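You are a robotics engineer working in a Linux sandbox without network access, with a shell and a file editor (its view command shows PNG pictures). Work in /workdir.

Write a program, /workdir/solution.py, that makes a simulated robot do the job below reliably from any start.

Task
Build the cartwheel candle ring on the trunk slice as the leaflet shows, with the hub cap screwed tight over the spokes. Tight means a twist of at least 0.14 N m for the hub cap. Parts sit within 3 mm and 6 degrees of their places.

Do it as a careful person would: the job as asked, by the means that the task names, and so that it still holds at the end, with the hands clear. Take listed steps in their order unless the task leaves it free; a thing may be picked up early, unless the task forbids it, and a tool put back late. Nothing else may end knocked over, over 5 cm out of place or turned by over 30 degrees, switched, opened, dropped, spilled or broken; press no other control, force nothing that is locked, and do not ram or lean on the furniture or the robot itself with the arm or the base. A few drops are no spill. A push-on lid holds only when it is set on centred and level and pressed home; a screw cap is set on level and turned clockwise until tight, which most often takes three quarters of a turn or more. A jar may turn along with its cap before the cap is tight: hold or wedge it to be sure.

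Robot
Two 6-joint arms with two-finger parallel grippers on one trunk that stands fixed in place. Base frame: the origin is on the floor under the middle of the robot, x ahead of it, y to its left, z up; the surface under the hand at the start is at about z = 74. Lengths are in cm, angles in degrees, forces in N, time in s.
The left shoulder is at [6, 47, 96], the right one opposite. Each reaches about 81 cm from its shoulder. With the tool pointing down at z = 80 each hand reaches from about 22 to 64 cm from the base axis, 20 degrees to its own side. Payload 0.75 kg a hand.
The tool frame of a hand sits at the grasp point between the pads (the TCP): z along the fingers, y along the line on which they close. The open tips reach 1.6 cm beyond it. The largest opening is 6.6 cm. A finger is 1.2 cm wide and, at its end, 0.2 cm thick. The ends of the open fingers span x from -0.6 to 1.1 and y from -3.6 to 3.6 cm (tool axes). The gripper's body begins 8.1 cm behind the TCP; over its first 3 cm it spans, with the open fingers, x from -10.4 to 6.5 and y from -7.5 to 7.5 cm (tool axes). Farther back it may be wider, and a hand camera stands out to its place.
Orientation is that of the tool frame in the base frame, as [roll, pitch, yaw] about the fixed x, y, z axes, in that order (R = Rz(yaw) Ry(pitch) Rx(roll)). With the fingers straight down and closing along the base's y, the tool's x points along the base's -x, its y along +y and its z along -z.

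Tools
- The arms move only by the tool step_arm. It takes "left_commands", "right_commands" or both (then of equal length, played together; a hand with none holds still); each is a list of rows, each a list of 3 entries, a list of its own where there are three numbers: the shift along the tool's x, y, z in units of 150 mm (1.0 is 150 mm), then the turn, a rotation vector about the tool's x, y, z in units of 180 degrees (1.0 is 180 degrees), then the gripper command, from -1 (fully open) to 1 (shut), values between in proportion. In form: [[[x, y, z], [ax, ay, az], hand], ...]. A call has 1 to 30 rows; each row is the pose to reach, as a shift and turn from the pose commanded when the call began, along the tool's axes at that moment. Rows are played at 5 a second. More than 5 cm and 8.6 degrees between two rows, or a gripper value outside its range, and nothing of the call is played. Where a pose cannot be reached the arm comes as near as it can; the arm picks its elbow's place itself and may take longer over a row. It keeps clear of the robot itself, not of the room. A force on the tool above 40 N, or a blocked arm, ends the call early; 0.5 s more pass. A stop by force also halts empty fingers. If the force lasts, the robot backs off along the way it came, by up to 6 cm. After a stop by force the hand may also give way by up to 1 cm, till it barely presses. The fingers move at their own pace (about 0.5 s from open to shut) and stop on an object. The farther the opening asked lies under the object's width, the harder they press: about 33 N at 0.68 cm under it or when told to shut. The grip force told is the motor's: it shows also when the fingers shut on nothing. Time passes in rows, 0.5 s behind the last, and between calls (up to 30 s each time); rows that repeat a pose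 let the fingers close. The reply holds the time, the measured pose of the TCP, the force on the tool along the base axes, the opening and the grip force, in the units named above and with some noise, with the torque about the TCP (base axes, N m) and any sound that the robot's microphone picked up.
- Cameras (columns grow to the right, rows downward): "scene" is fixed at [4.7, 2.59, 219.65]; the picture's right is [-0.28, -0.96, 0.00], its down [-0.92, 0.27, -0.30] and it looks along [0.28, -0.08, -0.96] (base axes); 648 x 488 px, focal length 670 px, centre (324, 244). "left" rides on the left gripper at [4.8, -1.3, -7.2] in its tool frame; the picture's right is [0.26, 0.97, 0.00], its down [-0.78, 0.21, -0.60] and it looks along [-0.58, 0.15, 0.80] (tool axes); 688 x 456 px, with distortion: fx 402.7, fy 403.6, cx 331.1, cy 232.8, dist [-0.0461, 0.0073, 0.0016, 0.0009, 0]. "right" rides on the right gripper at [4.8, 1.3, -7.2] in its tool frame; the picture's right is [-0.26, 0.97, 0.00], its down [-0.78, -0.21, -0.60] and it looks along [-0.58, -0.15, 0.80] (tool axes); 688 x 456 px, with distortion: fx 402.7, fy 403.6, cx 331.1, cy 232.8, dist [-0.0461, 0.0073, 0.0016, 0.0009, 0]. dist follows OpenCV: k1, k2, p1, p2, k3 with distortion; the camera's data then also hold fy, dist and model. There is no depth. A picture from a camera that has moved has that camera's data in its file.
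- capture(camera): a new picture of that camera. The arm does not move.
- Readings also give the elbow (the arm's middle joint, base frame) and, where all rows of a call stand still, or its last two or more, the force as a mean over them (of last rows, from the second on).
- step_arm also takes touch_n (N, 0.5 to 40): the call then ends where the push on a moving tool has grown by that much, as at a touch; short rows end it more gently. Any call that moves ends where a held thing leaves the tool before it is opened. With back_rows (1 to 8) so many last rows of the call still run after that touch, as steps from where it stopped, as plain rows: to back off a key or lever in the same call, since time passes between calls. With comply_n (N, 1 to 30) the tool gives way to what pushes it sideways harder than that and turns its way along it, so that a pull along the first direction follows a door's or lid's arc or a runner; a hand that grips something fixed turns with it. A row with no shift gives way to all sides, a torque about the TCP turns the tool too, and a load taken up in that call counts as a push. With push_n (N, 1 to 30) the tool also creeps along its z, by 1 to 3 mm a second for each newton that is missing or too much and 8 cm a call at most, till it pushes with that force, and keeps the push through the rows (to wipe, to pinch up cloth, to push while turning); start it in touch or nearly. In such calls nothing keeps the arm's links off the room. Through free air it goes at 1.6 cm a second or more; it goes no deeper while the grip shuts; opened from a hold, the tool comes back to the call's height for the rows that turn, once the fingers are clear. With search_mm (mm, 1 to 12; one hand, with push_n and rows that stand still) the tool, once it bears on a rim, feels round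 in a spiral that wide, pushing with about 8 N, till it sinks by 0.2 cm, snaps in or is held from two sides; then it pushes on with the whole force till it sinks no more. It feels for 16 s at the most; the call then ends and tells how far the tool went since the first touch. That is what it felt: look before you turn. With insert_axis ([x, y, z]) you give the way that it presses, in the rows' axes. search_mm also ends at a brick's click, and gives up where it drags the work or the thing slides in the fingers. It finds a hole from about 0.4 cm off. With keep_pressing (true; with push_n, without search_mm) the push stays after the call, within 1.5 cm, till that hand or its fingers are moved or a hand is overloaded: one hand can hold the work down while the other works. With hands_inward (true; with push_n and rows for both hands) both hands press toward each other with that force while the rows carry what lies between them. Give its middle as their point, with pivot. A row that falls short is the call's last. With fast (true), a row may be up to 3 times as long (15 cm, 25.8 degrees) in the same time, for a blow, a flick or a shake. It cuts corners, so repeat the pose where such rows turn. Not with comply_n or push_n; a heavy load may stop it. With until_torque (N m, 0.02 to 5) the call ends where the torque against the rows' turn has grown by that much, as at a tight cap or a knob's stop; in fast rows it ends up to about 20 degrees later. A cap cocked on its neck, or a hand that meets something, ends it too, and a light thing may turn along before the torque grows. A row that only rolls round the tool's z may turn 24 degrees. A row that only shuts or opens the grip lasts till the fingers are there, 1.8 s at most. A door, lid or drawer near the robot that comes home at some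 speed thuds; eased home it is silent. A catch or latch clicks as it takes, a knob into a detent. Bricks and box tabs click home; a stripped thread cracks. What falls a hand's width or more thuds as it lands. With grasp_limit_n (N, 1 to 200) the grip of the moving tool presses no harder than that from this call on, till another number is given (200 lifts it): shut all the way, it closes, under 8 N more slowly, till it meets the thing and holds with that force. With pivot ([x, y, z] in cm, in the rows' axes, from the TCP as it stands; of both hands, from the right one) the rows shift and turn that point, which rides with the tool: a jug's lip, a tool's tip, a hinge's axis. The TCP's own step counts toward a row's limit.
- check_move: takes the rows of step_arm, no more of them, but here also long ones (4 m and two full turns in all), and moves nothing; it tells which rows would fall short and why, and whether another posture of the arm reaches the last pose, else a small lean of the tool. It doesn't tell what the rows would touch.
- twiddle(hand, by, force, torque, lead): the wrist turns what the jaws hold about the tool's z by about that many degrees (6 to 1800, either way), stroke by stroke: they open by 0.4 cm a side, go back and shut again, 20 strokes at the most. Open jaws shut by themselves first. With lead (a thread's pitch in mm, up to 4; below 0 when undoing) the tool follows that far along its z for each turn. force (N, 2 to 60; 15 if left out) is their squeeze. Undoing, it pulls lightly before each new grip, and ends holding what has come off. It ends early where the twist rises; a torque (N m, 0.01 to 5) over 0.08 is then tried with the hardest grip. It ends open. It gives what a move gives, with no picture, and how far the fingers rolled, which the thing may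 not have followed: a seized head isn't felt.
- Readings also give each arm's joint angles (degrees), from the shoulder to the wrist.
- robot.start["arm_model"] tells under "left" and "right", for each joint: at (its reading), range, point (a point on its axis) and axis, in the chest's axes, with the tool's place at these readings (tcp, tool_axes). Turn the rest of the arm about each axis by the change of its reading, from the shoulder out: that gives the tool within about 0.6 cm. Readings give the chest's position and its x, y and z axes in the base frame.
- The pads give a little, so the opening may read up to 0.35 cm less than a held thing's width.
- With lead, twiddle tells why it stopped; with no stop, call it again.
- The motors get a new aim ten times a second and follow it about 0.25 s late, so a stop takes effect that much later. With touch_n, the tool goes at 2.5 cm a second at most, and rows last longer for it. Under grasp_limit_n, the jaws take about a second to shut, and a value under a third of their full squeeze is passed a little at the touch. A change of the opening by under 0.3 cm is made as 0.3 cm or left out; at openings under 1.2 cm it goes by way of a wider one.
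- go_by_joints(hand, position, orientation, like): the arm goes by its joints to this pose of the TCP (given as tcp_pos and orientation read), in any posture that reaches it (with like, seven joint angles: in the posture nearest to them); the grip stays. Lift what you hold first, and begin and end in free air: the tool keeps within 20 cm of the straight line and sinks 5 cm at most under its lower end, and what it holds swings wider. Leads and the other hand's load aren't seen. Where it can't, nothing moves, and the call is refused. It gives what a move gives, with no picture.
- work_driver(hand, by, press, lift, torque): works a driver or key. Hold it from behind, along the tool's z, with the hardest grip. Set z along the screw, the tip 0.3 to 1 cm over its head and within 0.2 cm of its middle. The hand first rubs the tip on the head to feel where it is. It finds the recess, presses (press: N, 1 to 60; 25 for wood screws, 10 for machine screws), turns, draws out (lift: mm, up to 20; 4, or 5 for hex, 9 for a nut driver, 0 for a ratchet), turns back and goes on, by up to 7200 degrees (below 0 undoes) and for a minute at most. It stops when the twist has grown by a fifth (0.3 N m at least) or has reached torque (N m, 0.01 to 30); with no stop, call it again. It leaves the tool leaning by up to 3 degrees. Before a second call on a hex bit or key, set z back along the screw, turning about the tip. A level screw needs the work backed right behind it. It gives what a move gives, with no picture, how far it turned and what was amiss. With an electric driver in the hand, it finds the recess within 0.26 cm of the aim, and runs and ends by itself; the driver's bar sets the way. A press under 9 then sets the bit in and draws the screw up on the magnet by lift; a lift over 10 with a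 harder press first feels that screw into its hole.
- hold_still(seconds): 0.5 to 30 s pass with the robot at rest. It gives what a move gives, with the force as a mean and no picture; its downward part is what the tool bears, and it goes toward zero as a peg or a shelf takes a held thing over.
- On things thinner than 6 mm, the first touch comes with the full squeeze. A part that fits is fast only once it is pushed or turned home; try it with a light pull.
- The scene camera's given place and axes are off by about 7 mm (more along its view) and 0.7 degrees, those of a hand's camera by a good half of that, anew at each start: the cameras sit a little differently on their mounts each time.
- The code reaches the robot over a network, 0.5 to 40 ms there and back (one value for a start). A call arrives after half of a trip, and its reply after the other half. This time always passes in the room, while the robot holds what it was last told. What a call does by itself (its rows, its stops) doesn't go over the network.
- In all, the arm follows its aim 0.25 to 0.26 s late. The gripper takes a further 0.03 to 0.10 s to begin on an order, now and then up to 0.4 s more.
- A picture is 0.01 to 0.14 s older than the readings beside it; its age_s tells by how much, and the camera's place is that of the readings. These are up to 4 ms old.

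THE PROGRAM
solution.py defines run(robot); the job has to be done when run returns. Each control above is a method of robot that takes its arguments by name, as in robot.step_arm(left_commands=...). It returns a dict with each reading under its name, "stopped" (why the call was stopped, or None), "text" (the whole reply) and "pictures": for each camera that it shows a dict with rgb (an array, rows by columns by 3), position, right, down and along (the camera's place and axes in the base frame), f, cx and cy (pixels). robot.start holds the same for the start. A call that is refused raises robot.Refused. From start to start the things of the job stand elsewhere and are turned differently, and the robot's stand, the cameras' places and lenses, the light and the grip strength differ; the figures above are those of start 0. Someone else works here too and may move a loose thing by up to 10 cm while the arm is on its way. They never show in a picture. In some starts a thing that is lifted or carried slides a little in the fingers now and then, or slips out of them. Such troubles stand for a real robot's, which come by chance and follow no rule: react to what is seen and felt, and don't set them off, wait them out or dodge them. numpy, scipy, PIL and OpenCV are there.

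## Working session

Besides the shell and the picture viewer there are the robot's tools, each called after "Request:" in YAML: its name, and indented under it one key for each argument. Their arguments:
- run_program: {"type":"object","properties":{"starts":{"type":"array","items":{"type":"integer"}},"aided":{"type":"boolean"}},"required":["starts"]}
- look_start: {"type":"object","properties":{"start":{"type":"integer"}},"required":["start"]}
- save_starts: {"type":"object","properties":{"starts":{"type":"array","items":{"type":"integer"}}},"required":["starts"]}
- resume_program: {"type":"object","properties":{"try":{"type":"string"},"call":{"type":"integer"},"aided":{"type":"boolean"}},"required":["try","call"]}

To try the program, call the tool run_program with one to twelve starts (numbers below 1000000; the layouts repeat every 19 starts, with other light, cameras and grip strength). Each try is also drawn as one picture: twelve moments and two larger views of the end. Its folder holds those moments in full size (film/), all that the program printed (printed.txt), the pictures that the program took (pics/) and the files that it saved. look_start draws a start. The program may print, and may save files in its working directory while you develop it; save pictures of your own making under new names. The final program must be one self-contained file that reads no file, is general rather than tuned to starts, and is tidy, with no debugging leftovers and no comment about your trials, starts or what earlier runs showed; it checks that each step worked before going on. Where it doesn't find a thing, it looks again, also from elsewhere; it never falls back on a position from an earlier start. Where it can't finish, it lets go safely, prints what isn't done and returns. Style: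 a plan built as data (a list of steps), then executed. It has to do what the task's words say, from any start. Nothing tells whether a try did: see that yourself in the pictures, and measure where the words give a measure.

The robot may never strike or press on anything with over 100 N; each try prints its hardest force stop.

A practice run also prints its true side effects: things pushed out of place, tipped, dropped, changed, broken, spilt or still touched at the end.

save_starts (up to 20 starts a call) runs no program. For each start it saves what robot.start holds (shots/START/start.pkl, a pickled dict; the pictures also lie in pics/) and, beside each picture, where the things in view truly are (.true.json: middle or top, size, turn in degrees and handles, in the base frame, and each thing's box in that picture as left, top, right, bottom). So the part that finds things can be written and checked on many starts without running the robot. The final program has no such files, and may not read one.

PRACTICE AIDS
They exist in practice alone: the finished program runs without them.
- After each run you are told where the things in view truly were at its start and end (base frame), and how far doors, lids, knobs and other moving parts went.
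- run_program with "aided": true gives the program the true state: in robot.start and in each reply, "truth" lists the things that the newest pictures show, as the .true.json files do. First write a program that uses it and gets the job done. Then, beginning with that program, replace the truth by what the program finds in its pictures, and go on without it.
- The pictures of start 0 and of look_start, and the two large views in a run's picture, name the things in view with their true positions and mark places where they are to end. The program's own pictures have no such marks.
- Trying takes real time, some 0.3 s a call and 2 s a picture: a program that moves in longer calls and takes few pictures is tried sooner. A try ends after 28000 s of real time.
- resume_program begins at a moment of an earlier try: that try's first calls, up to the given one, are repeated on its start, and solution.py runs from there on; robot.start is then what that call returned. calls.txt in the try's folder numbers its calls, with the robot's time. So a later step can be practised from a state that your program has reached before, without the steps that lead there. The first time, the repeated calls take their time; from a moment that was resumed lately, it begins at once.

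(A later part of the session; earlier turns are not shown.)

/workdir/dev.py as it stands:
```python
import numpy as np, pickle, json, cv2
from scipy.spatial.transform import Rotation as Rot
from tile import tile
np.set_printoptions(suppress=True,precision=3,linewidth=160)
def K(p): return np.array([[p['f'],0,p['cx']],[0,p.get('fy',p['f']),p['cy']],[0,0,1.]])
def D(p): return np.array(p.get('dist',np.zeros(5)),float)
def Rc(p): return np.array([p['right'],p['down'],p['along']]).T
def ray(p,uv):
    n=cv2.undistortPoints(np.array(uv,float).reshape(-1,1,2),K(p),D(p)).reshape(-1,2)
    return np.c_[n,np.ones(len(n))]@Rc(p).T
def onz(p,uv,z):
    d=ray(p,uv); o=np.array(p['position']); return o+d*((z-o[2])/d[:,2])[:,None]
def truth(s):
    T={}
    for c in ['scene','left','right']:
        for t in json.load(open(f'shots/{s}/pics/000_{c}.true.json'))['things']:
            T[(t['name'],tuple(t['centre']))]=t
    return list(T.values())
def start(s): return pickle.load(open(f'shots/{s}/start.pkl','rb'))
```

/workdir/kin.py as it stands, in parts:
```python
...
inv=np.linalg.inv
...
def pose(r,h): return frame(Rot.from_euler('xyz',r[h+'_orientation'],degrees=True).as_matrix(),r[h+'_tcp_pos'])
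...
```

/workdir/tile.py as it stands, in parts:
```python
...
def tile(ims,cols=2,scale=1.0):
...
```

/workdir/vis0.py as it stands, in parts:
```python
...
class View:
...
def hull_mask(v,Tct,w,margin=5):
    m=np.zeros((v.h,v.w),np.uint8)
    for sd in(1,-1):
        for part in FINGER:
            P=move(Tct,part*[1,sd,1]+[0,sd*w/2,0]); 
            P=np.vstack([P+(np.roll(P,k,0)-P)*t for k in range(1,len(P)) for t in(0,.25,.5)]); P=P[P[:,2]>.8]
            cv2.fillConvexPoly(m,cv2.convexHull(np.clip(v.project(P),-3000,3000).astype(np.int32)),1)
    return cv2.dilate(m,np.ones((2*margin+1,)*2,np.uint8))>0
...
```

```bash
cd /workdir && cat vis0.py && cat geo_slice.py && cat geo_parts.py
```

```text
# first version of the edge fitter, with free geometry, for measuring the parts
import numpy as np, cv2
from kin import *
from scipy import ndimage
def move(T,P): return P@T[:3,:3].T+T[:3,3]
def twist(x): return frame(Rot.from_rotvec(x[3:]).as_matrix(),x[:3])
def untwist(T): return np.r_[T[:3,3],Rot.from_matrix(T[:3,:3]).as_rotvec()]
def adjoint(T):
    R,p=T[:3,:3],T[:3,3]; A=np.zeros((6,6)); A[:3,:3]=A[3:,3:]=R; A[:3,3:]=np.cross(p,R.T).T; return A
class View:
    def __init__(s,p):
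        s.rgb=p['rgb']; s.f=np.array([p['f'],p.get('fy',p['f'])]); s.c=np.array([p['cx'],p['cy']]); s.dist=np.array(p.get('dist',np.zeros(5)),float)
        U,_,V=np.linalg.svd(np.array([p['right'],p['down'],p['along']]).T); s.read=frame(U@V,p['position'])
        im=cv2.GaussianBlur(s.rgb.astype(np.float32),(0,0),0.8)
        s.gx=cv2.Sobel(im,-1,1,0,scale=1/8); s.gy=cv2.Sobel(im,-1,0,1,scale=1/8)
        s.level=cv2.GaussianBlur(im.mean(2),(0,0),4)+0.15*np.percentile(im[::4,::4],90)
        s.h,s.w=im.shape[:2]
    def project(s,P):
        x,y=(P[...,:2]/np.maximum(P[...,2:],0.3)).T; r=np.minimum(x*x+y*y,3); k1,k2,p1,p2,k3=s.dist
        g=1+r*(k1+r*(k2+r*k3))
        return np.stack([x*g+2*p1*x*y+p2*(r+2*x*x),y*g+p1*(r+2*y*y)+2*p2*x*y]).T*s.f+s.c
def arc(r,z,a0,a1,n,c=(0,0),kind=0):
    a=np.radians(a0+(a1-a0)*(np.arange(n)+.5)/n); sg=np.sign(a1-a0)
    return np.c_[c[0]+r*np.cos(a),c[1]+r*np.sin(a),np.full(n,z),-sg*np.sin(a),sg*np.cos(a),np.zeros(n),np.full(n,kind)]
def line(p,q,n,kind=0,trim=.08):
    p,q=np.array(p,float),np.array(q,float); t=trim+(1-2*trim)*(np.arange(n)+.5)/n
    return np.c_[p+t[:,None]*(q-p),np.tile((q-p)/np.linalg.norm(q-p),(n,1)),np.full(n,kind)]
def turned(E,a):
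    R=rz(a); return np.c_[E[:,:3]@R.T,E[:,3:6]@R.T,E[:,6]]
def flanks(c,r,z0,z1,n,eye,kind=0):
    d=eye[:2]-c; a=np.arctan2(d[1],d[0]); b=np.arccos(min(r/max(np.linalg.norm(d),1e-6),1))
    p,q=[c+r*np.array([np.cos(t),np.sin(t)]) for t in (a+b,a-b)]
    return np.vstack([line([*p,z0],[*p,z1],n,kind),line([*q,z1],[*q,z0],n,kind)])
def hull_mask(v,Tct,w,margin=5):
    m=np.zeros((v.h,v.w),np.uint8)
    for sd in(1,-1):
        for part in FINGER:
            P=move(Tct,part*[1,sd,1]+[0,sd*w/2,0]); 
            P=np.vstack([P+(np.roll(P,k,0)-P)*t for k in range(1,len(P)) for t in(0,.25,.5)]); P=P[P[:,2]>.8]
            cv2.fillConvexPoly(m,cv2.convexHull(np.clip(v.project(P),-3000,3000).astype(np.int32)),1)
    return cv2.dilate(m,np.ones((2*margin+1,)*2,np.uint8))>0
FINGER=[np.array([[.75,0,1.65],[-.25,0,1.65],[.75,.15,1.65],[-.25,.15,1.65],[1.6,0,-4],[1.6,2.2,-4],[-2.2,0,-7],[-2.2,2.5,-7],[1.8,0,-7],[1.8,2.5,-7]]),
        np.array([[2+.9*np.cos(a),y,-5+.9*np.sin(a)] for a in np.arange(8)*np.pi/4 for y in(.3,2.4)])]
STEPS=np.cumsum(np.linspace(.05,.5,32))
def visible(P,eye,solids):
    d=eye-P; L=np.linalg.norm(d,axis=1,keepdims=True); Q=P[:,None]+(d/L)[:,None]*np.minimum(STEPS,L)[...,None]
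    ok=np.ones(len(P),bool)
    for f in solids: ok&=~f(Q).any(1)
    return ok
def linearise(v,T,E):
    P=move(T,E[:,:3]); uv=v.project(P); t=v.project(P+.02*E[:,3:6]@T[:3,:3].T)-uv; ln=np.linalg.norm(t,axis=1)+1e-9
    n=np.c_[-t[:,1],t[:,0]]/ln[:,None]
    G=np.stack([((v.project(P+.02*T[:3,k])-uv)*n).sum(1)/.02 for k in range(3)],1)
    return uv,n,np.c_[G,np.cross(E[:,:3],G)],ln/.02*P[:,2]/v.f[0]
def profile(v,uv,n,kind,r):
    k=np.arange(-r,r+1); X=(uv[:,:1]+n[:,:1]*k).astype(np.float32); Y=(uv[:,1:]+n[:,1:]*k).astype(np.float32)
    gx,gy,lv=[cv2.remap(i,X,Y,cv2.INTER_LINEAR) for i in(v.gx,v.gy,v.level)]
    gn=gx*n[:,0,None,None]+gy*n[:,1,None,None]; gt=gx*n[:,1,None,None]-gy*n[:,0,None,None]
    a=np.linalg.norm(gn,axis=2); s=gn.sum(2); kd=kind[:,None]
    ok=(kd==0)|((kd==1)&(s<0))|((kd==2)&(s>0))|((kd==3)&(gn[...,1]>gn[...,0]))
    R=np.maximum(a-1.5*np.linalg.norm(gt,axis=2),0)*ok/np.maximum(lv,1)
    return a,R**2/(R**2+.1**2)
def match(v,uv,n,kind,r):
    a,R=profile(v,uv,n,kind,r+1); k=np.arange(-r,r+1)
    peak=(a[:,1:-1]>=a[:,:-2])&(a[:,1:-1]>a[:,2:]); S=R[:,1:-1]*peak*np.exp(-.5*(k/r)**2)
    j=S.argmax(1); i=np.arange(len(j)); l,m,h=a[i,j],a[i,j+1],a[i,j+2]
    return k[j]+np.clip(.5*(l-h)/np.minimum(l-2*m+h,-1e-6),-.5,.5),R[i,j+1]*peak[i,j]
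def usable(v,T,E,solids,mask):
    uv,n,J,fore=linearise(v,T,E); ok=(uv>4).all(1)&(uv<[v.w-5,v.h-5]).all(1)&(fore>.25)&(move(T,E[:,:3])[:,2]>2)
    u=uv[ok].astype(int); ok[ok]=~mask[u[:,1],u[:,0]]
    ok[ok]=visible(E[ok,:3],inv(T)[:3,3],solids); return ok
def fit(v,edges,solids,T0,cov,mask,coarse=2):
    T=T0; Li=inv(cov); rng=np.random.default_rng(0)
    for it in range(coarse):
        E=edges(inv(T)[:3,3]); E=E[usable(v,T,E,solids,mask)]; uv,n,J,_=linearise(v,T,E)
        C=cov/(1 if it==0 else 6); r=int(np.clip(3*np.sqrt(np.einsum('ij,jk,ik->i',J,C,J).max()),4,70))
        R=np.pad(profile(v,uv,n,E[:,6],r)[1],((0,0),(1,1))); mu=np.zeros(6); base=untwist(inv(T0)@T); i=np.arange(len(E))
        for k in range(6):
            sp=np.sqrt(np.einsum('ij,jk,ik->i',J,C,J).mean()); b=max(sp*.2,.7)
            Rb=ndimage.gaussian_filter1d(ndimage.maximum_filter1d(R,2*int(b)+1,axis=1),b,axis=1)
            X=mu+rng.standard_normal((1200,6))@np.linalg.cholesky(C).T
            sc=Rb[i,np.clip(np.rint(X@J.T).astype(int)+r+1,0,2*r+2)].sum(1)-np.einsum('ij,jk,ik->i',X+base,Li,X+base)
            top=X[np.argsort(-sc)[:40]]; mu=top[:10].mean(0); C=np.cov(top.T)+.08*C
        T=T@twist(mu)
    for r in(6,4,3,2,2):
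        E=edges(inv(T)[:3,3]); ok=usable(v,T,E,solids,mask); E=E[ok]; uv,n,J,_=linearise(v,T,E); d,w=match(v,uv,n,E[:,6],r)
        x=np.zeros(6); base=untwist(inv(T0)@T)
        for k in range(6):
            W=w/(1+((d-J@x)/(.3*r))**2)**2; H=J.T@(J*W[:,None])+Li; x=np.linalg.solve(H,J.T@(W*d)-Li@base)
        T=T@twist(x)
    return T,dict(ok=ok,uv=uv,n=n,d=d,w=W,H=H,score=W.mean(),res=d-J@x)
def draw(v,info,s=1):
    im=cv2.resize((255*(v.rgb[:,:,::-1]/255.)**.7).astype(np.uint8),None,fx=s,fy=s,interpolation=cv2.INTER_CUBIC)
    for u,w in zip(info['uv'],info['w']): cv2.circle(im,tuple(np.rint((u+.5)*s-.5).astype(int)),1,(0,255,0) if w>.3 else (0,0,255),-1)
    return im
from dev import *; from vis0 import *
names='R Rh Hh Ws Ri Hf Rp Ap rp Hp Hq rq rs Hs'.split()
g0=np.array([15,3.3,2.2,1.4,1.6,1.0,11.8,12,.35,1.0,1.5,.18,.4,4.0])
def slice_edges(g,eye):
    R,Rh,Hh,Ws,Ri,Hf,Rp,Ap,rp,Hp,Hq,rq,rs,Hs=g; w=Ws/2; a=np.degrees(np.arcsin(w/Rh)); x=np.sqrt(Rh*Rh-w*w)
    one=np.vstack([arc(Rh,Hh,a+3,57-a,5),line([x,-w,Hh],[Ri,-w,Hh],5),line([Ri,-w,Hh],[Ri,w,Hh],4),line([Ri,w,Hh],[x,w,Hh],5),arc(Rh,0,0,60,4,kind=2),
                   line([Ri,-w,Hf],[Ri,w,Hf],2),line([x,-w,Hf],[Ri,-w,Hf],2),line([x,w,Hf],[Ri,w,Hf],2)])
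    E=[arc(R,0,0,360,120,kind=1)]+[turned(one,60*k) for k in range(6)]
    for k in range(3):
        for s in(-1,1):
            t=np.radians(30+120*k+s*Ap); c=Rp*np.array([np.cos(t),np.sin(t)])
            E+=[arc(rp,0,0,360,8,c,kind=2),flanks(c,rp,0.1,.9,3,eye,2),arc(rq,Hq,0,360,6,c)]
    E+=[arc(rs,Hs,0,360,8),flanks(np.zeros(2),rs,Hh+.2,Hs-.2,3,eye)]
    return np.vstack(E)
def slice_solid(g):
    R,Rh,Hh,Ws,Ri,Hf,Rp,Ap,rp,Hp,Hq,rq,rs,Hs=g
    def f(Q):
        r=np.hypot(Q[...,0],Q[...,1]); a=np.degrees(np.arctan2(Q[...,1],Q[...,0])); z=Q[...,2]; b=np.radians((a+30)%60-30)
        slot=(np.abs(r*np.sin(b))<Ws/2+.01)&(r*np.cos(b)>Ri-.01)&(z>Hf-.01)
        c=np.radians(np.abs((a+30)%120-60)-Ap); d=np.hypot(r*np.cos(c)-Rp,r*np.sin(c))
        return ((r<Rh-.01)&(z<Hh-.01)&~slot)|((r<rs-.02)&(z<Hs-.01))|((d<np.interp(z,[Hp,Hq],[rp,rq])-.015)&(z<Hq-.01))
    return f
def views():
    out=[]
    for s in(0,2,7):
        t=[t for t in truth(s) if t['name']=='trunk slice'][0]; S=frame(rz(t['yaw']),[*t['centre'][:2],77])
        for e in pickle.load(open(f'runs/004_start{s}/log.pkl','rb')):
            if e[0]=='pic' and e[2]=='view': out.append(dict(s=s,h=e[1],p=e[3],r=e[4],S=S))
    return out
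if __name__=='__main__':
    import time
    V=views(); g=g0.copy()
    for d in V:
        v=View(d['p']); d['T']=inv(v.read)@d['S']; d['mask']=hull_mask(v,inv(v.read)@pose(d['r'],d['h']),6.6,12)
    for it in range(4):
        Hs=np.diag(1/np.array([.002]+[.3]*6+[2]+[.3]*6)**2); bs=Hs@(g0-g); t0=time.time()
        for d in V:
            v=View(d['p']); A=adjoint(inv(d['T'])); k=1 if it==0 else .3
            cov=A@np.diag((k*np.array([.8]*3+[.03]*3))**2)@A.T
            d['T'],I=fit(v,lambda eye:slice_edges(g,eye),[slice_solid(g)],d['T'],cov,d['mask'],2 if it==0 else 1); d['I']=I
            eye=inv(d['T'])[:3,3]; E=slice_edges(g,eye)[I['ok']]; uv,n,J,_=linearise(v,d['T'],E)
            G=np.stack([((v.project(move(d['T'],slice_edges(g+1e-3*e,eye)[I['ok'],:3]))-uv)*n).sum(1)/1e-3 for e in np.eye(len(g))],1)
            dd,w=match(v,uv,n,E[:,6],4 if it<2 else 2); W=w/(1+(dd/(3 if it<2 else 1))**2)**2
            if I['score']<.3: continue
            M=np.diag(W)-(J*W[:,None])@inv(J.T@(J*W[:,None])+inv(cov))@(J*W[:,None]).T
            Hs+=G.T@M@G; bs+=G.T@M@dd
        g=g+np.linalg.solve(Hs,bs); print(it,' '.join('%s=%.3f'%x for x in zip(names,g)),np.percentile([d['I']['score'] for d in V],[0,10,50,90]),time.time()-t0)
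    pickle.dump((g,V),open('tmp/geo_slice.pkl','wb'))
    cv2.imwrite('tmp/a.png',tile([draw(View(V[i]['p']),V[i]['I']) for i in(5,24,49,77)],2))
from dev import *; from vis0 import *
import sys
cal=pickle.load(open('tmp/cal.pkl','rb'))
def camera(e,s=0):
    h=e[1]; x=cal[s,h]; v=View(e[3]); q=qfine(e[4],h); M=inv(fk(h,q))@v.read
    return v,frame(p=x[17:20])@fk(h,q+x[:6])@M@twist(np.r_[x[6:9],np.radians(x[9:12])]),inv(M)
def rim_edges(g,eye):
    Ro,Ri,H,A,rh,Wn,Rn,Hn,rc,Hc,rci,Rcup,Ah,Rh=g; w=Wn/2; a=np.degrees(np.arcsin(w/Ri)); x=np.sqrt(Ri*Ri-w*w); E=[]
    E+=[arc(Ro,H,-A,A,50),arc(Ro,0,-A,A,30),arc(Ri,0,A,-A,30),arc(Ri,H,A,30+a,8),arc(Ri,H,30-a,a-30,16),arc(Ri,H,-30-a,-A,8)]
    for s in(1,-1):
        E+=[turned(np.vstack([line([Ri,0,H],[Ro,0,H],8),line([Ri,0,0],[Ro,0,0],5),line([Ri,0,0],[Ri,0,H],4),line([Ro,0,0],[Ro,0,H],4)]),s*A)]
        E+=[turned(np.vstack([line([x,-w,H],[Rn,-w,H],5),line([Rn,-w,H],[Rn,w,H],5),line([Rn,w,H],[x,w,H],5),line([Rn,-w,Hn],[Rn,w,Hn],3),line([x,-w,Hn],[Rn,-w,Hn],2),line([x,w,Hn],[Rn,w,Hn],2)]),s*30)]
        E+=[turned(arc(rh,H,0,360,12,(Rh,0),2),s*Ah)]
    c=np.array([Rcup,0])
    E+=[arc(rc,Hc,0,360,24,c),arc(rci,Hc,0,360,16,c),arc(rc,H,0,360,16,c),flanks(c,rc,H,Hc,4,eye)]
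    return np.vstack(E)
def rim_solid(g):
    Ro,Ri,H,A,rh,Wn,Rn,Hn,rc,Hc,rci,Rcup,Ah,Rh=g
    def f(Q):
        r=np.hypot(Q[...,0],Q[...,1]); a=np.abs(np.arctan2(Q[...,1],Q[...,0])); z=Q[...,2]; b=a-np.pi/6; d=np.hypot(Q[...,0]-Rcup,Q[...,1])
        slot=(np.abs(r*np.sin(b))<Wn/2+.01)&(r*np.cos(b)<Rn+.01)&(z>Hn-.01)
        return ((r>Ri+.01)&(r<Ro-.01)&(a<np.radians(A-.05))&(z<H-.01)&~slot)|((d<rc-.015)&(d>rci+.01)&(z<Hc-.01))
    return f
def lathe(prof,eye):
    E=[arc(r,z,0,360,20) for r,z in prof]
    E+=[flanks(np.zeros(2),a[0],a[1],b[1],int(2+2*(b[1]-a[1])),eye) for a,b in zip(prof,prof[1:]) if a[2:]==b[2:] and abs(a[0]-b[0])<1e-9]
    return np.vstack(E)
def lathe_solid(prof):
    r,z=np.array(prof).T
    return lambda Q:np.hypot(Q[...,0],Q[...,1])<np.interp(Q[...,2]+.01,z+1e-4*np.arange(len(z)),r,right=-1)-.015
capp=lambda g:[(g[0],0),(g[0],g[1]),(g[2],g[1]),(g[2],g[3])]
canp=lambda g:[(g[0],0),(g[0],g[1]),(g[2],g[3])]
def spoke_edges(g,eye):
    l,w,h=g/[2,2,1]; E=[]
    for z in(0,h):
        c=[(l,-w,z),(l,w,z),(-l,w,z),(-l,-w,z)]
        E+=[line(c[k],c[(k+1)%4],4 if k%2==0 else 16) for k in range(4)]
    return np.vstack(E+[line([x,y,0],[x,y,h],3) for x in(l,-l) for y in(w,-w)])
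spoke_solid=lambda g:lambda Q:(np.abs(Q[...,0])<g[0]/2-.01)&(np.abs(Q[...,1])<g[1]/2-.01)&(Q[...,2]<g[2]-.01)
PARTS={'rim':('rim piece','Ro Ri H A rh Wn Rn Hn rc Hc rci Rcup Ah Rh',[13.3,10.3,2.2,59.8,.43,1.28,11.85,1,1.45,4,1.2,11.8,48,11.8],[.3,.3,.3,1,.2,.2,.3,.3,.2,.02,.2,.3,.5,.01],rim_edges,rim_solid),
 'cap':('hub cap','R T rk H',[2.8,.3,1.55,2.6],[.005,.2,.3,.1],lambda g,e:lathe(capp(g),e),lambda g:lathe_solid(capp(g))),
 'candle':('red candle','R H rt Ht',[1.1,6,.6,6.6],[.1,.4,.2,.4],lambda g,e:lathe(canp(g),e),lambda g:lathe_solid(canp(g))),
 'spoke':('wheel spoke','L W H',[10.1,1.2,1.2],[.02,.1,.1],spoke_edges,spoke_solid)}
L=pickle.load(open('runs/005_start0/log.pkl','rb')); ims=[]
for tag,(name,names,g0,sg,edges,solid) in PARTS.items():
    g0=np.array(g0,float); g=g0.copy(); V=[]
    for e in L:
        if e[0]=='pic' and (e[2]==tag or tag=='spoke' and e[2]=='candle'):
            v,C,Tct=camera(e)
            for t in e[5]:
                if t['name']!=name: continue
                O=frame(rz(t['yaw']),[*t['centre'][:2],74]); c=move(inv(C),np.array([t['centre']])); u=v.project(c)[0]; mask=hull_mask(v,Tct,6.6,12)
                if tag=='rim': O=O@frame(p=[-9.22,0,0])
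                if c[0,2]<25 and 30<u[0]<650 and 20<u[1]<430 and not mask[int(u[1]),int(u[0])]: V.append(dict(v=v,T=inv(C)@O,T0=inv(C)@O,mask=mask))
    cov=np.diag([.25,.25,.1,.004,.004,.02])**2
    for it in range(6):
        Hs=np.diag(1/np.array(sg)**2); bs=Hs@(g0-g)
        for d in V:
            v=d['v']; d['T'],I=fit(v,lambda eye:edges(g,eye),[solid(g)],d['T0'],cov,d['mask'],2); d['I']=I
            eye=inv(d['T'])[:3,3]; E=edges(g,eye)[I['ok']]; uv,n,J,_=linearise(v,d['T'],E)
            G=np.stack([((v.project(move(d['T'],edges(g+1e-4*e,eye)[I['ok'],:3]))-uv)*n).sum(1)/1e-4 for e in np.eye(len(g))],1)
            dd,w=match(v,uv,n,E[:,6],5 if it<3 else 2); W=w/(1+(dd/(4 if it<3 else 1.2))**2)**2; Li=inv(cov)*10
            Q=inv(J.T@(J*W[:,None])+Li); GJ=G.T@(J*W[:,None])
            Hs+=G.T@(G*W[:,None])-GJ@Q@GJ.T; bs+=G.T@(W*dd)-GJ@Q@(J.T@(W*dd)-Li@untwist(inv(d['T0'])@d['T']))
        g=g+np.linalg.solve(Hs,bs)
    print(tag,len(V),' '.join('%s=%.3f'%x for x in zip(names.split(),g)),np.round([d['I']['score'] for d in V],2),np.mean([untwist(inv(d['T0'])@d['T'])[:3] for d in V],0))
    for d in (V[0],V[len(V)//2]):
        u=d['I']['uv'].mean(0); im=draw(d['v'],d['I'],1 if tag=='rim' else 2); u=u*(1 if tag=='rim' else 2); x=int(np.clip(u[0]-300,0,im.shape[1]-600)); y=int(np.clip(u[1]-150,0,im.shape[0]-300)); ims.append(im[y:y+300,x:x+600])
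cv2.imwrite('tmp/a.png',tile(ims,2))
```

```bash
cd /workdir && cat geo_finger.py && cat err2.py && cat dev.py && cat tile.py && cat solution.py | tail -80
```

```text
from dev import *; from vis0 import *
names='xa xb zt t sf so sy sn'.split()
g0=np.array([.9,-.05,1.6,.15,.33,.14,.33,.14]); sg=np.array([.3,.3,.003,.1,.2,.2,.2,.2])
def fedges(g,w,eye):
    xa,xb,zt,t,sf,so,sy,sn=g; E=[]
    for s in(1,-1):
        y=s*w/2
        E+=[line([xa,y+s*t,zt],[xa+3.5*so,y+s*(t+3.5*sy),zt-3.5],20),line([xb,y,zt],[xb-7*sf,y,zt-7],30),line([xa,y,zt],[xb,y,zt],8,trim=.15),line([xa,y,zt],[xa,y+s*t,zt],2,trim=.3)]
    return np.vstack(E)
def run(V,g):
  for it in range(7):
    Hs=np.diag(1/sg**2); bs=Hs@(g0-g)
    for d in V:
        v=d['v']; A=adjoint(inv(d['T0'])); cov=A@np.diag([.3,.3,.4,.006,.006,.006])**2@A.T; m=np.zeros((v.h,v.w),bool)
        d['T'],I=fit(v,lambda eye:fedges(g,d['w'],eye),[],d['T0'],cov,m,2); d['I']=I
        E=fedges(g,d['w'],0)[I['ok']]; uv,n,J,_=linearise(v,d['T'],E)
        G=np.stack([((v.project(move(d['T'],fedges(g+1e-4*e,d['w'],0)[I['ok'],:3]))-uv)*n).sum(1)/1e-4 for e in np.eye(len(g))],1)
        dd,w=match(v,uv,n,E[:,6],12 if it<3 else 3); W=w/(1+(dd/(10 if it<3 else 2))**2)**2; Li=inv(cov)
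        Q=inv(J.T@(J*W[:,None])+Li); GJ=G.T@(J*W[:,None])
        Hs+=G.T@(G*W[:,None])-GJ@Q@GJ.T; bs+=G.T@(W*dd)-GJ@Q@(J.T@(W*dd)-Li@untwist(inv(d['T0'])@d['T']))
    g=g+np.linalg.solve(Hs,bs); print(' '.join('%s=%.3f'%x for x in zip(names,g)),np.percentile([d['I']['score'] for d in V],[0,10,50,90]))
  return g
V=[]
for s in(0,2,7):
    for e in pickle.load(open(f'runs/004_start{s}/log.pkl','rb')):
        if e[0]=='pic' and e[2]=='finger' and e[4][e[1]+'_gripper_width']>4:
            v=View(e[3]); V.append(dict(v=v,T0=inv(v.read)@pose(e[4],e[1]),w=e[4][e[1]+'_gripper_width'],s=s,h=e[1]))
n=len(V)
for s in range(19):
    r=start(s)
    for h in('left','right'):
        v=View(r['pictures'][h]); V.append(dict(v=v,T0=inv(v.read)@pose(r,h),w=r[h+'_gripper_width'],s=s,h=h))
g=run(V,g0.copy())
for d in V[:n]: print(d['s'],d['h'],d['w'],untwist(inv(d['T0'])@d['T'])*[1,1,1,57,57,57],round(d['I']['score'],2))
X=np.array([untwist(inv(d['T0'])@d['T'])*[1,1,1,57,57,57] for d in V[n:]]); print(X.mean(0),X.std(0))
for h in('left','right'): print(h,np.mean([inv(d['T0']) for d in V[n:] if d['h']==h],0),np.std([inv(d['T0']) for d in V[n:] if d['h']==h],0)[:3,3])
print([(round(d['v'].f[0]),*d['v'].c,*d['v'].dist[:2]) for d in V[n::6]])
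cv2.imwrite('tmp/a.png',tile([draw(d['v'],d['I']) for d in [V[1],V[4]]+sorted(V[n:],key=lambda d:d['I']['score'])[:4]],3,.66))
from dev import *; from vis0 import *
from scipy.optimize import least_squares
np.set_printoptions(precision=3)
g,V=pickle.load(open('tmp/geo_slice.pkl','rb'))
for d in V:
    d['read']=View(d['p']).read; d['q']=qfine(d['r'],d['h']); d['M']=inv(fk(d['h'],d['q']))@d['read']
def model(d,x):
    h=d['h']
    return fk(h,d['q']+x[:6])@d['M']@twist(np.r_[x[6:9],np.radians(x[9:12])])
out={}
for s in(0,2,7):
  for h in('left','right'):
    W=[d for d in V if d['s']==s and d['h']==h]
    def res(x):
        out=[]
        for d in W:
            S=d['S']@twist(np.r_[x[12:15]+[0,0,.5],0,0,np.radians(x[15])]); T=d['T'].copy(); T[:3,3]*=1+x[16]; C=S@inv(T); Cm=frame(p=x[17:20])@model(d,x)
            e=untwist(inv(Cm@inv(d['M']))@C@inv(d['M'])); out.append(np.r_[e[:3],np.degrees(e[3:])])
        return np.array(out)
    sig=np.r_[[3]*6,[.5]*3,[.5]*3,.03,.03,.01,.3,.05,[.3]*3]
    x=least_squares(lambda x:np.r_[(res(x)/[.03,.03,.03,.06,.06,.06]).ravel(),x/sig],np.zeros(20)).x
    print(s,h,'rms',res(x).std(0),'off',x[:6],'cam',x[6:12],'scale',x[16:17],'base',x[17:20])
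    out[s,h]=x
pickle.dump(out,open('tmp/cal.pkl','wb'))
import numpy as np, pickle, json, cv2
from scipy.spatial.transform import Rotation as Rot
from tile import tile
np.set_printoptions(suppress=True,precision=3,linewidth=160)
def K(p): return np.array([[p['f'],0,p['cx']],[0,p.get('fy',p['f']),p['cy']],[0,0,1.]])
def D(p): return np.array(p.get('dist',np.zeros(5)),float)
def Rc(p): return np.array([p['right'],p['down'],p['along']]).T
def ray(p,uv):
    n=cv2.undistortPoints(np.array(uv,float).reshape(-1,1,2),K(p),D(p)).reshape(-1,2)
    return np.c_[n,np.ones(len(n))]@Rc(p).T
def onz(p,uv,z):
    d=ray(p,uv); o=np.array(p['position']); return o+d*((z-o[2])/d[:,2])[:,None]
def truth(s):
    T={}
    for c in ['scene','left','right']:
        for t in json.load(open(f'shots/{s}/pics/000_{c}.true.json'))['things']:
            T[(t['name'],tuple(t['centre']))]=t
    return list(T.values())
def start(s): return pickle.load(open(f'shots/{s}/start.pkl','rb'))
import sys, cv2, numpy as np
def tile(ims,cols=2,scale=1.0):
    ims=[cv2.resize(i,None,fx=scale,fy=scale,interpolation=cv2.INTER_AREA if scale<1 else cv2.INTER_CUBIC) if scale!=1 else i for i in ims]
    h=max(i.shape[0] for i in ims); w=max(i.shape[1] for i in ims)
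    rows=(len(ims)+cols-1)//cols
    out=np.zeros((rows*h,cols*w,3),np.uint8)
    for k,i in enumerate(ims):
        if i.ndim==2: i=np.dstack([i]*3)
        out[k//cols*h:k//cols*h+i.shape[0],k%cols*w:k%cols*w+i.shape[1]]=i
    return out
if __name__=='__main__':
    out,cols,scale=sys.argv[1],int(sys.argv[2]),float(sys.argv[3])
    ims=[]
    for f in sys.argv[4:]:
        i=cv2.imread(f); cv2.putText(i,f.split('/')[-1][:-4],(5,20),0,0.6,(0,255,255),2); ims.append(i)
    cv2.imwrite(out,tile(ims,cols,scale))
def rz(a):
    c,s=np.cos(np.radians(a)),np.sin(np.radians(a)); return np.array([[c,-s,0],[s,c,0],[0,0,1.]])
def ry(a):
    c,s=np.cos(np.radians(a)),np.sin(np.radians(a)); return np.array([[c,0,s],[0,1.,0],[-s,0,c]])
def rx(a):
    c,s=np.cos(np.radians(a)),np.sin(np.radians(a)); return np.array([[1.,0,0],[0,c,-s],[0,s,c]])
def frame(R=np.eye(3),p=(0,0,0)):
    T=np.eye(4); T[:3,:3]=R; T[:3,3]=p; return T
inv=np.linalg.inv
SH={'left':np.array([6,47,96.]),'right':np.array([6,-47,96.])}
SG={'left':np.array([-1,1,1,-1,1,-1.]),'right':np.ones(6)}
def qread(r,h): return np.delete(np.array(r[h+'_joint angles']),2)*SG[h]
def chain(h,q):
    R1=rz(q[0]); e=SH[h]+R1@ry(q[1])@[6,0,30]; R3=R1@ry(q[1]+q[2]); w=e+30*R3[:,2]
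    R4=R3@rz(q[3]); R=R4@ry(q[4])@rz(q[5])
    return frame(R,w+20*R[:,2]),[SH[h],SH[h],e,w,w,w],[R1[:,2],R1[:,1],R1[:,1],R3[:,2],R4[:,1],R[:,2]]
def fk(h,q): return chain(h,q)[0]
def jac(h,q):
    T,P,A=chain(h,q)
    return np.array([np.r_[np.cross(a,T[:3,3]-p),a] for p,a in zip(P,A)]).T
def ik(h,T):
    w=T[:3,3]-20*T[:3,2]-SH[h]; q1=np.degrees(np.arctan2(w[1],w[0])); r=np.hypot(w[0],w[1]); d=np.linalg.norm(w); L=np.hypot(6,30)
    if d>L+30: return None
    bend=np.degrees(np.arccos((d*d-L*L-900)/(60*L))); off=np.degrees(np.arctan2(6,30))
    q2=np.degrees(np.arctan2(r,w[2])-np.arccos((d*d+L*L-900)/(2*d*L)))-off; q3=bend+off
    M=(rz(q1)@ry(q2+q3)).T@T[:3,:3]
    return np.array([q1,q2,q3,np.degrees(np.arctan2(M[1,2],M[0,2])),np.degrees(np.arccos(M[2,2])),np.degrees(np.arctan2(M[2,1],-M[2,0]))])
def pose(r,h): return frame(Rot.from_euler('xyz',r[h+'_orientation'],degrees=True).as_matrix(),r[h+'_tcp_pos'])
def tool(p,yaw=0,tilt=0): return frame(rz(yaw)@np.diag([-1.,1,-1])@ry(tilt),p)
def qfine(r,h):
    q0=qread(r,h); q=q0.copy(); T=pose(r,h)
    for _ in range(2):
        F,P,A=chain(h,q); J=jac(h,q)*np.pi/180
        Je=np.zeros((3,6))
        for j in range(2): Je[:,j]=np.cross(A[j],P[2]-P[j])*np.pi/180
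        M=np.vstack([J[:3]/.015,J[3:]/.001,Je/.02,np.eye(6)/.04])
        b=np.r_[(T[:3,3]-F[:3,3])/.015,Rot.from_matrix(T[:3,:3]@F[:3,:3].T).as_rotvec()/.001,(np.array(r[h+'_elbow'])-P[2])/.02,(q0-q)/.04]
        q=q+np.linalg.lstsq(M,b,rcond=None)[0]
    return q
import pickle
LOG=[]
def run(robot):
    st={'r':robot.start}
    def rows_to(h,Ts,g):
        out=[]
        for T in Ts:
            D=inv(st[h][1])@T
            out.append([list(D[:3,3]/15),list(Rot.from_matrix(D[:3,:3]).as_rotvec()/np.pi),g])
        return out
    def goq(h,q,g=-1,tag='',hold=0,**kw):
        q0=st[h][0]; n=1
        while True:
            Ts=[fk(h,q0+(q-q0)*k/n) for k in range(n+1)]
            if all(np.linalg.norm((inv(a)@b)[:3,3])<3.5 and Rot.from_matrix((inv(a)@b)[:3,:3]).magnitude()<0.14 for a,b in zip(Ts,Ts[1:])): break
            n+=1
        Ts=Ts[1:]+[Ts[-1]]*hold
        while Ts:
            part,Ts=Ts[:30],Ts[30:]
            r=robot.step_arm(**{h+'_commands':rows_to(h,part,g)},**kw); st['r']=r; st[h]=(q,part[-1])
        LOG.append((tag,h,q,r))
        if np.abs(qread(r,h)-q).max()>3.5: print('OFF',tag,h,np.round(q),np.round(qread(r,h)-q,1),r['stopped'],r['text'][:200])
        return r
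    def absolute(h,T):
        r=robot.go_by_joints(hand=h,position=list(T[:3,3]),orientation=list(Rot.from_matrix(T[:3,:3]).as_euler('xyz',degrees=True)))
        st['r']=r; st[h]=(ik(h,T),T); LOG.append(('abs',h,st[h][0],r))
    def cap(h,tag):
        r=robot.capture(camera=h); LOG.append(('pic',h,tag,r['pictures'][h],st['r'],r.get('truth')))
    c=np.array([t for t in robot.start['truth'] if t['name']=='trunk slice'][0]['centre'][:2])
    absolute('left',tool([32,42,104],0)); absolute('right',tool([32,-42,104],0))



    h='right'; T0=tool([44,-8,88],30); q0=ik(h,T0); R1=rz(q0[0])
    for name,d in [('rad',np.r_[R1[:,0],0,0,0]),('tan',np.r_[R1[:,1],0,0,0]),('z',np.r_[0,0,-1.,0,0,0]),('yaw',np.r_[0,0,0,0,0,3.])]:
        at=lambda a:frame(rz(d[5]*a)@T0[:3,:3],T0[:3,3]+d[:3]*a)
        goq(h,ik(h,at(-2.5))); goq(h,ik(h,at(-1)));goq(h,ik(h,at(0)),hold=2)
        for k in range(1,41): goq(h,ik(h,at(k*.025)),tag=name,hold=1)
    goq(h,q0-2); goq(h,q0,hold=2)
    for k in range(25): goq(h,q0,tag='same',hold=1)
    pickle.dump(LOG,open('log.pkl','wb'))
```

View /workdir/start0/pics/000_scene.png

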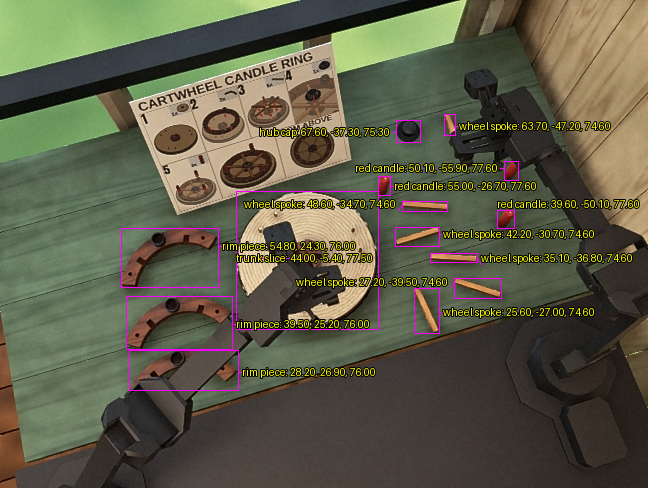

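```bash
cd /workdir && python3 -c "
from dev import *
for s in range(19):
    T=truth(s)
    print('==',s)
    from collections import defaultdict
    d=defaultdict(list)
    for t in T: d[t['name']].append('(%.0f,%.0f,%.0f)'%(t['centre'][0],t['centre'][1],t['yaw']))
    for k,v in d.items(): print('  ',k[:12],' '.join(v))
"; ls runs runs/002_start0 runs/002_start0/pics | head -60
```

```text
== 0
   trunk slice (44,-5,1)
   rim piece (28,27,-4) (40,25,0) (55,24,11)
   red candle (50,-56,-132) (40,-50,-131) (55,-27,-114)
   wheel spoke (26,-27,-175) (42,-31,91) (35,-37,-110) (49,-35,-112) (27,-40,55) (64,-47,-1)
   hub cap (68,-37,157)
== 1
   trunk slice (45,0,-95)
   rim piece (32,35,-2) (46,34,-6) (63,33,-174)
   red candle (48,-40,-51) (41,-40,-70) (58,-27,-63)
   wheel spoke (34,-22,143) (49,-49,73) (67,-22,-94) (73,-32,65) (33,-47,-134) (38,-33,-2)
   hub cap (60,-47,169)
== 2
   trunk slice (38,6,178)
   rim piece (27,41,-176) (38,40,-3) (54,36,-19)
   red candle (27,-20,134) (51,-33,-99) (34,-29,142)
   wheel spoke (40,-14,9) (41,-36,-168) (52,-15,151) (63,-38,-122) (41,-24,-16) (54,-28,168)
   hub cap (28,-46,6)
   leaflet (75,10,-87)
== 3
   trunk slice (49,-10,-92)
   rim piece (34,21,0) (47,26,0) (63,28,7)
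   red candle (28,-15,-78) (46,-57,-62) (40,-36,-159)
   wheel spoke (46,-30,-161) (36,-58,76) (47,-40,117) (32,-36,-108) (60,-29,-10) (55,-54,-82)
   hub cap (71,-38,-140)
== 4
   trunk slice (52,6,-93)
   rim piece (34,35,3) (45,39,-2) (66,40,-25)
   red candle (48,-34,-173) (51,-24,-125) (67,-40,67)
   wheel spoke (30,-7,103) (38,-19,-79) (37,-34,-33) (29,-27,102) (44,-18,-126) (58,-18,-99)
   hub cap (56,-37,-85)
== 5
   trunk slice (51,2,-87)
   rim piece (34,34,2) (44,32,-3) (61,32,-14)
   red candle (52,-45,102) (38,-38,-101) (46,-40,-165)
   wheel spoke (38,-26,-99) (50,-24,137) (31,-27,97) (54,-34,-167) (43,-51,26) (68,-25,-151)
   hub cap (72,-42,2)
== 6
   trunk slice (39,6,179)
   rim piece (29,38,1) (41,41,4) (57,45,13)
   red candle (29,-14,-164) (56,-29,-34) (66,-32,-46)
   wheel spoke (34,-20,-83) (26,-23,133) (39,-43,7) (31,-34,-127) (64,-47,-156) (42,-20,65)
   hub cap (51,-18,0)
== 7
   trunk slice (42,-7,-16)
   rim piece (28,29,1) (39,28,-8) (57,29,-25)
   red candle (26,-29,-23) (59,-29,7) (24,-34,172)
   wheel spoke (29,-47,-98) (40,-30,-178) (32,-42,-86) (44,-48,-2) (49,-37,-43) (68,-34,16)
   hub cap (68,-44,-136)
   leaflet (76,-8,-92)
== 8
   trunk slice (44,4,5)
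   rim piece (28,40,176) (40,39,3) (52,44,172)
   red candle (23,-34,128) (54,-42,-40) (38,-36,-152)
   wheel spoke (23,-22,79) (28,-29,-105) (44,-24,-101) (30,-41,-116) (51,-29,-125) (69,-37,149)
   hub cap (64,-24,13)
   leaflet (74,7,-88)
== 9
   trunk slice (53,-10,-90)
   rim piece (38,25,1) (52,23,-6) (65,23,4)
   red candle (40,-49,43) (63,-41,174) (71,-30,31)
   wheel spoke (45,-63,-166) (68,-37,-175) (34,-8,86) (61,-31,18) (55,-56,3) (47,-32,62)
   hub cap (38,-40,82)
== 10
   trunk slice (52,4,-89)
   rim piece (32,35,-5) (46,38,-7) (63,41,172)
   red candle (41,-24,63) (37,-17,-86) (43,-32,56)
   wheel spoke (33,-26,42) (66,-23,160) (30,-4,54) (45,-15,-179) (77,-37,142) (48,-45,46)
   hub cap (54,-22,106)
== 11
   trunk slice (48,-10,-90)
   rim piece (34,24,-1) (45,20,3) (61,26,-174)
   red candle (50,-56,-122) (44,-41,85) (47,-50,108)
   wheel spoke (32,-38,98) (30,-9,-86) (36,-48,-4) (69,-39,-143) (63,-58,126) (54,-40,-42)
   hub cap (40,-56,-10)
   leaflet (78,-5,-89)
== 12
   trunk slice (50,5,-95)
   rim piece (32,36,0) (46,37,-8) (59,40,-173)
   red candle (57,-48,-122) (42,-24,-153) (40,-16,-91)
   wheel spoke (27,-8,-94) (34,-36,115) (46,-35,1) (68,-27,9) (42,-43,128) (55,-24,54)
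   hub cap (69,-40,-141)
== 13
   trunk slice (49,4,-77)
   rim piece (32,40,-1) (45,37,-1) (60,42,-172)
   red candle (44,-22,159) (52,-18,24) (30,-38,-124)
   wheel spoke (31,-30,-84) (54,-26,30) (43,-32,61) (28,-16,90) (56,-38,169) (67,-23,-171)
   hub cap (42,-45,-22)
== 14
   trunk slice (55,6,-88)
   rim piece (39,38,11) (53,37,-4) (66,36,170)
   red candle (35,-8,145) (37,-16,86) (44,-39,-113)
   wheel spoke (34,2,84) (45,-21,79) (47,-32,147) (39,-47,-135) (55,-17,-87) (36,-29,-79)
   hub cap (58,-37,-101)
== 15
   trunk slice (45,5,-91)
   rim piece (27,40,-4) (40,34,4) (56,38,-14)
   red candle (24,6,-152) (46,-15,-70) (60,-15,-111)
   wheel spoke (47,-38,170) (31,-48,-132) (54,-20,1) (29,-17,-167) (39,-29,2) (68,-25,-165)
   hub cap (27,-32,15)
   leaflet (75,5,-90)
== 16
   trunk slice (47,2,-91)
   rim piece (28,35,-3) (39,33,0) (52,32,9)
   red candle (38,-50,178) (37,-19,83) (74,-24,145)
   wheel spoke (29,-36,-84) (26,-20,74) (32,-54,-127) (57,-27,-66) (41,-35,2) (57,-50,101)
   hub cap (60,-40,-172)
   leaflet (75,1,-89)
== 17
   trunk slice (60,-7,-85)
   rim piece (42,26,-4) (56,27,14) (72,30,-171)
   red candle (43,-43,123) (38,-47,130) (39,-13,62)
   wheel spoke (62,-40,5) (41,-32,169) (42,-28,-6) (69,-30,-58) (59,-32,-159) (50,-49,-72)
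   hub cap (75,-50,99)
== 18
   trunk slice (46,5,-86)
   rim piece (27,38,8) (39,37,5) (60,44,-24)
   red candle (26,-14,-130) (54,-26,109) (43,-34,-16)
   wheel spoke (57,-16,-169) (31,-38,-144) (36,-17,132) (47,-18,-108) (25,-25,-53) (62,-26,-157)
   hub cap (33,-28,-169)
runs:
002_start0
003_start0
004_start0
004_start2
004_start7
005_start0
006_start0
007_start0

runs/002_start0:
calls.txt
film
film.png
log.pkl
pics
printed.txt
solution.py

runs/002_start0/pics:
000_left.json
000_left.png
000_right.json
000_right.png
000_scene.json
000_scene.png
002_scene.json
002_scene.png
006_left.json
006_left.png
011_left.json
011_left.png
015_left.json
015_left.png
020_left.json
020_left.png
024_left.json
024_left.png
029_left.json
029_left.png
033_left.json
033_left.png
038_left.json
038_left.png
043_left.json
043_left.png
048_left.json
048_left.png
053_left.json
053_left.png
057_right.json
057_right.png
062_right.json
062_right.png
066_right.json
066_right.png
071_right.json
071_right.png
076_right.json
076_right.png
```

```bash
cd /workdir && python3 -c "
from dev import *
cal=pickle.load(open('tmp/cal.pkl','rb'))
for k,x in cal.items(): print(k,'off',x[:6],'cam',x[6:12],'scale',x[16],'base',x[17:20])
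print([ [t['centre'][2] for t in truth(s) if t['name']=='trunk slice'][0] for s in range(19)])
print([start(s)['chest position'] for s in range(0,19,3)])
r=start(3); print(r.keys()); print(r['text'][:1500])
"; head -12 runs/005_start0/calls.txt | cut -c1-400; cat runs/005_start0/pics/006_*.json | head -40 | tr -d ' \n'
```

```text
(0, 'left') off [ 0.027 -0.228  0.058 -1.663 -3.209 -1.336] cam [ 0.36  -0.154 -0.869  0.186 -0.096 -0.2  ] scale 6.524441085869972e-05 base [-0.431  0.452  0.111]
(0, 'right') off [-0.687 -0.411  0.561  1.268 -0.49   0.04 ] cam [ 0.149  0.077 -0.236 -0.176  0.228  0.158] scale -0.0019786343923254624 base [-0.003  0.159  0.058]
(2, 'left') off [ 0.373 -0.065 -0.078 -1.201  1.736  1.149] cam [ 0.071 -0.209  0.174 -0.414 -0.158 -0.097] scale -0.002256883606147825 base [ 0.561  0.076 -0.013]
(2, 'right') off [ 0.665  0.05  -0.248 -1.193 -1.477  0.689] cam [-0.655 -0.175  0.022 -0.344  0.012  0.124] scale -0.003087551505610102 base [-0.451 -0.016 -0.054]
(7, 'left') off [ 0.759 -0.213  0.822 -1.209 -0.496  0.056] cam [ 0.547 -0.067 -0.081 -0.262  0.16   0.069] scale -0.0030319053709613017 base [-0.053 -0.169  0.048]
(7, 'right') off [ 0.134 -0.006 -0.24   0.497 -1.136 -1.382] cam [ 0.283 -0.146  0.323 -0.309  0.047 -0.035] scale -0.0024245890968712476 base [-0.281 -0.268  0.02 ]
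[77.5, 77.5, 77.5, 77.5, 77.5, 77.5, 77.5, 77.5, 77.5, 77.5, 77.5, 77.5, 77.5, 77.5, 77.5, 77.5, 77.5, 77.5, 77.5]
[[-0.0, 0.0, 95.99], [0.0, 0.01, 96.0], [-0.0, -0.0, 96.0], [0.01, -0.01, 96.0], [0.01, -0.01, 96.0], [0.0, -0.01, 95.99], [-0.02, -0.0, 96.0]]
dict_keys(['stopped', 'text', 't', 'left_tcp_pos', 'left_orientation', 'left_contact_force', 'left_torque', 'left_gripper_width', 'left_grip_force', 'left_joint angles', 'left_elbow', 'right_tcp_pos', 'right_orientation', 'right_contact_force', 'right_torque', 'right_gripper_width', 'right_grip_force', 'right_joint angles', 'right_elbow', 'chest position', 'chest axes', 'pictures', 'arm_model'])
t: 0.0
left_tcp_pos: [35.06, 2.65, 100.39]
left_orientation: [179.1, -0.7, 179.7]
left_contact_force: [-1.0, 1.1, -1.2]
left_torque: [-0.03, -0.02, 0.0]
left_gripper_width: 6.6
left_grip_force: 0.0
left_joint angles: [56.7, 40.0, 0.0, 39.9, 0.1, 101.1, 56.4]
left_elbow: [19.09, 27.09, 115.12]
right_tcp_pos: [37.42, -36.7, 107.98]
right_orientation: [-179.7, -0.7, -179.9]
right_contact_force: [0.1, -0.3, -0.2]
right_torque: [-0.03, 0.01, -0.02]
right_gripper_width: 6.6
right_grip_force: 0.1
right_joint angles: [18.2, -4.8, 0.0, 91.8, -0.1, 93.8, 18.0]
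right_elbow: [9.19, -45.9, 126.41]
chest position: [0.0, 0.01, 96.0]
chest axes: [[1.0, 0.0, 0.0], [0.0, 1.0, 0.0], [0.0, 0.0, 1.0]]
1 2.4 s go_by_joints
2 3.7 s go_by_joints
3 5.9 s step_arm
4 7.2 s step_arm
5 7.3 s capture
6 8.2 s step_arm
7 9.4 s step_arm
8 10.5 s step_arm
9 10.6 s capture
10 11.3 s step_arm
11 13.9 s step_arm
12 15.2 s step_arm
{"position":[32.45,22.66,91.78],"right":[-0.2531,0.9674,-0.0105],"down":[0.7697,0.2079,0.6037],"along":[0.5861,0.1448,-0.7972],"f":402.7,"cx":331.1,"cy":232.8,"fy":403.6,"dist":[-0.0461,0.0073,0.0016,0.0009,0],"model":"radial","age_s":0.018}
```

```bash
cd /workdir && python3 -c "
from dev import *; from vis0 import *
ims=[]
for e in pickle.load(open('runs/004_start2/log.pkl','rb')):
    if e[0]=='pic' and e[2]=='finger' and e[1]=='right':
        v=View(e[3]); w=e[4]['right_gripper_width']; print(w)
        im=(255*(v.rgb[:,:,::-1]/255.)**.55).astype(np.uint8)
        m=hull_mask(v,inv(v.read)@pose(e[4],'right'),w,0).astype(np.uint8)
        im=np.ascontiguousarray(im); cv2.drawContours(im,cv2.findContours(m,cv2.RETR_LIST,cv2.CHAIN_APPROX_NONE)[0],-1,(0,255,0),1); ims.append(im)
cv2.imwrite('tmp/a.png',tile(ims[:4],2))
"
```

```text
6.61
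5.0
3.29
2.31
1.19
0.0
6.58
```

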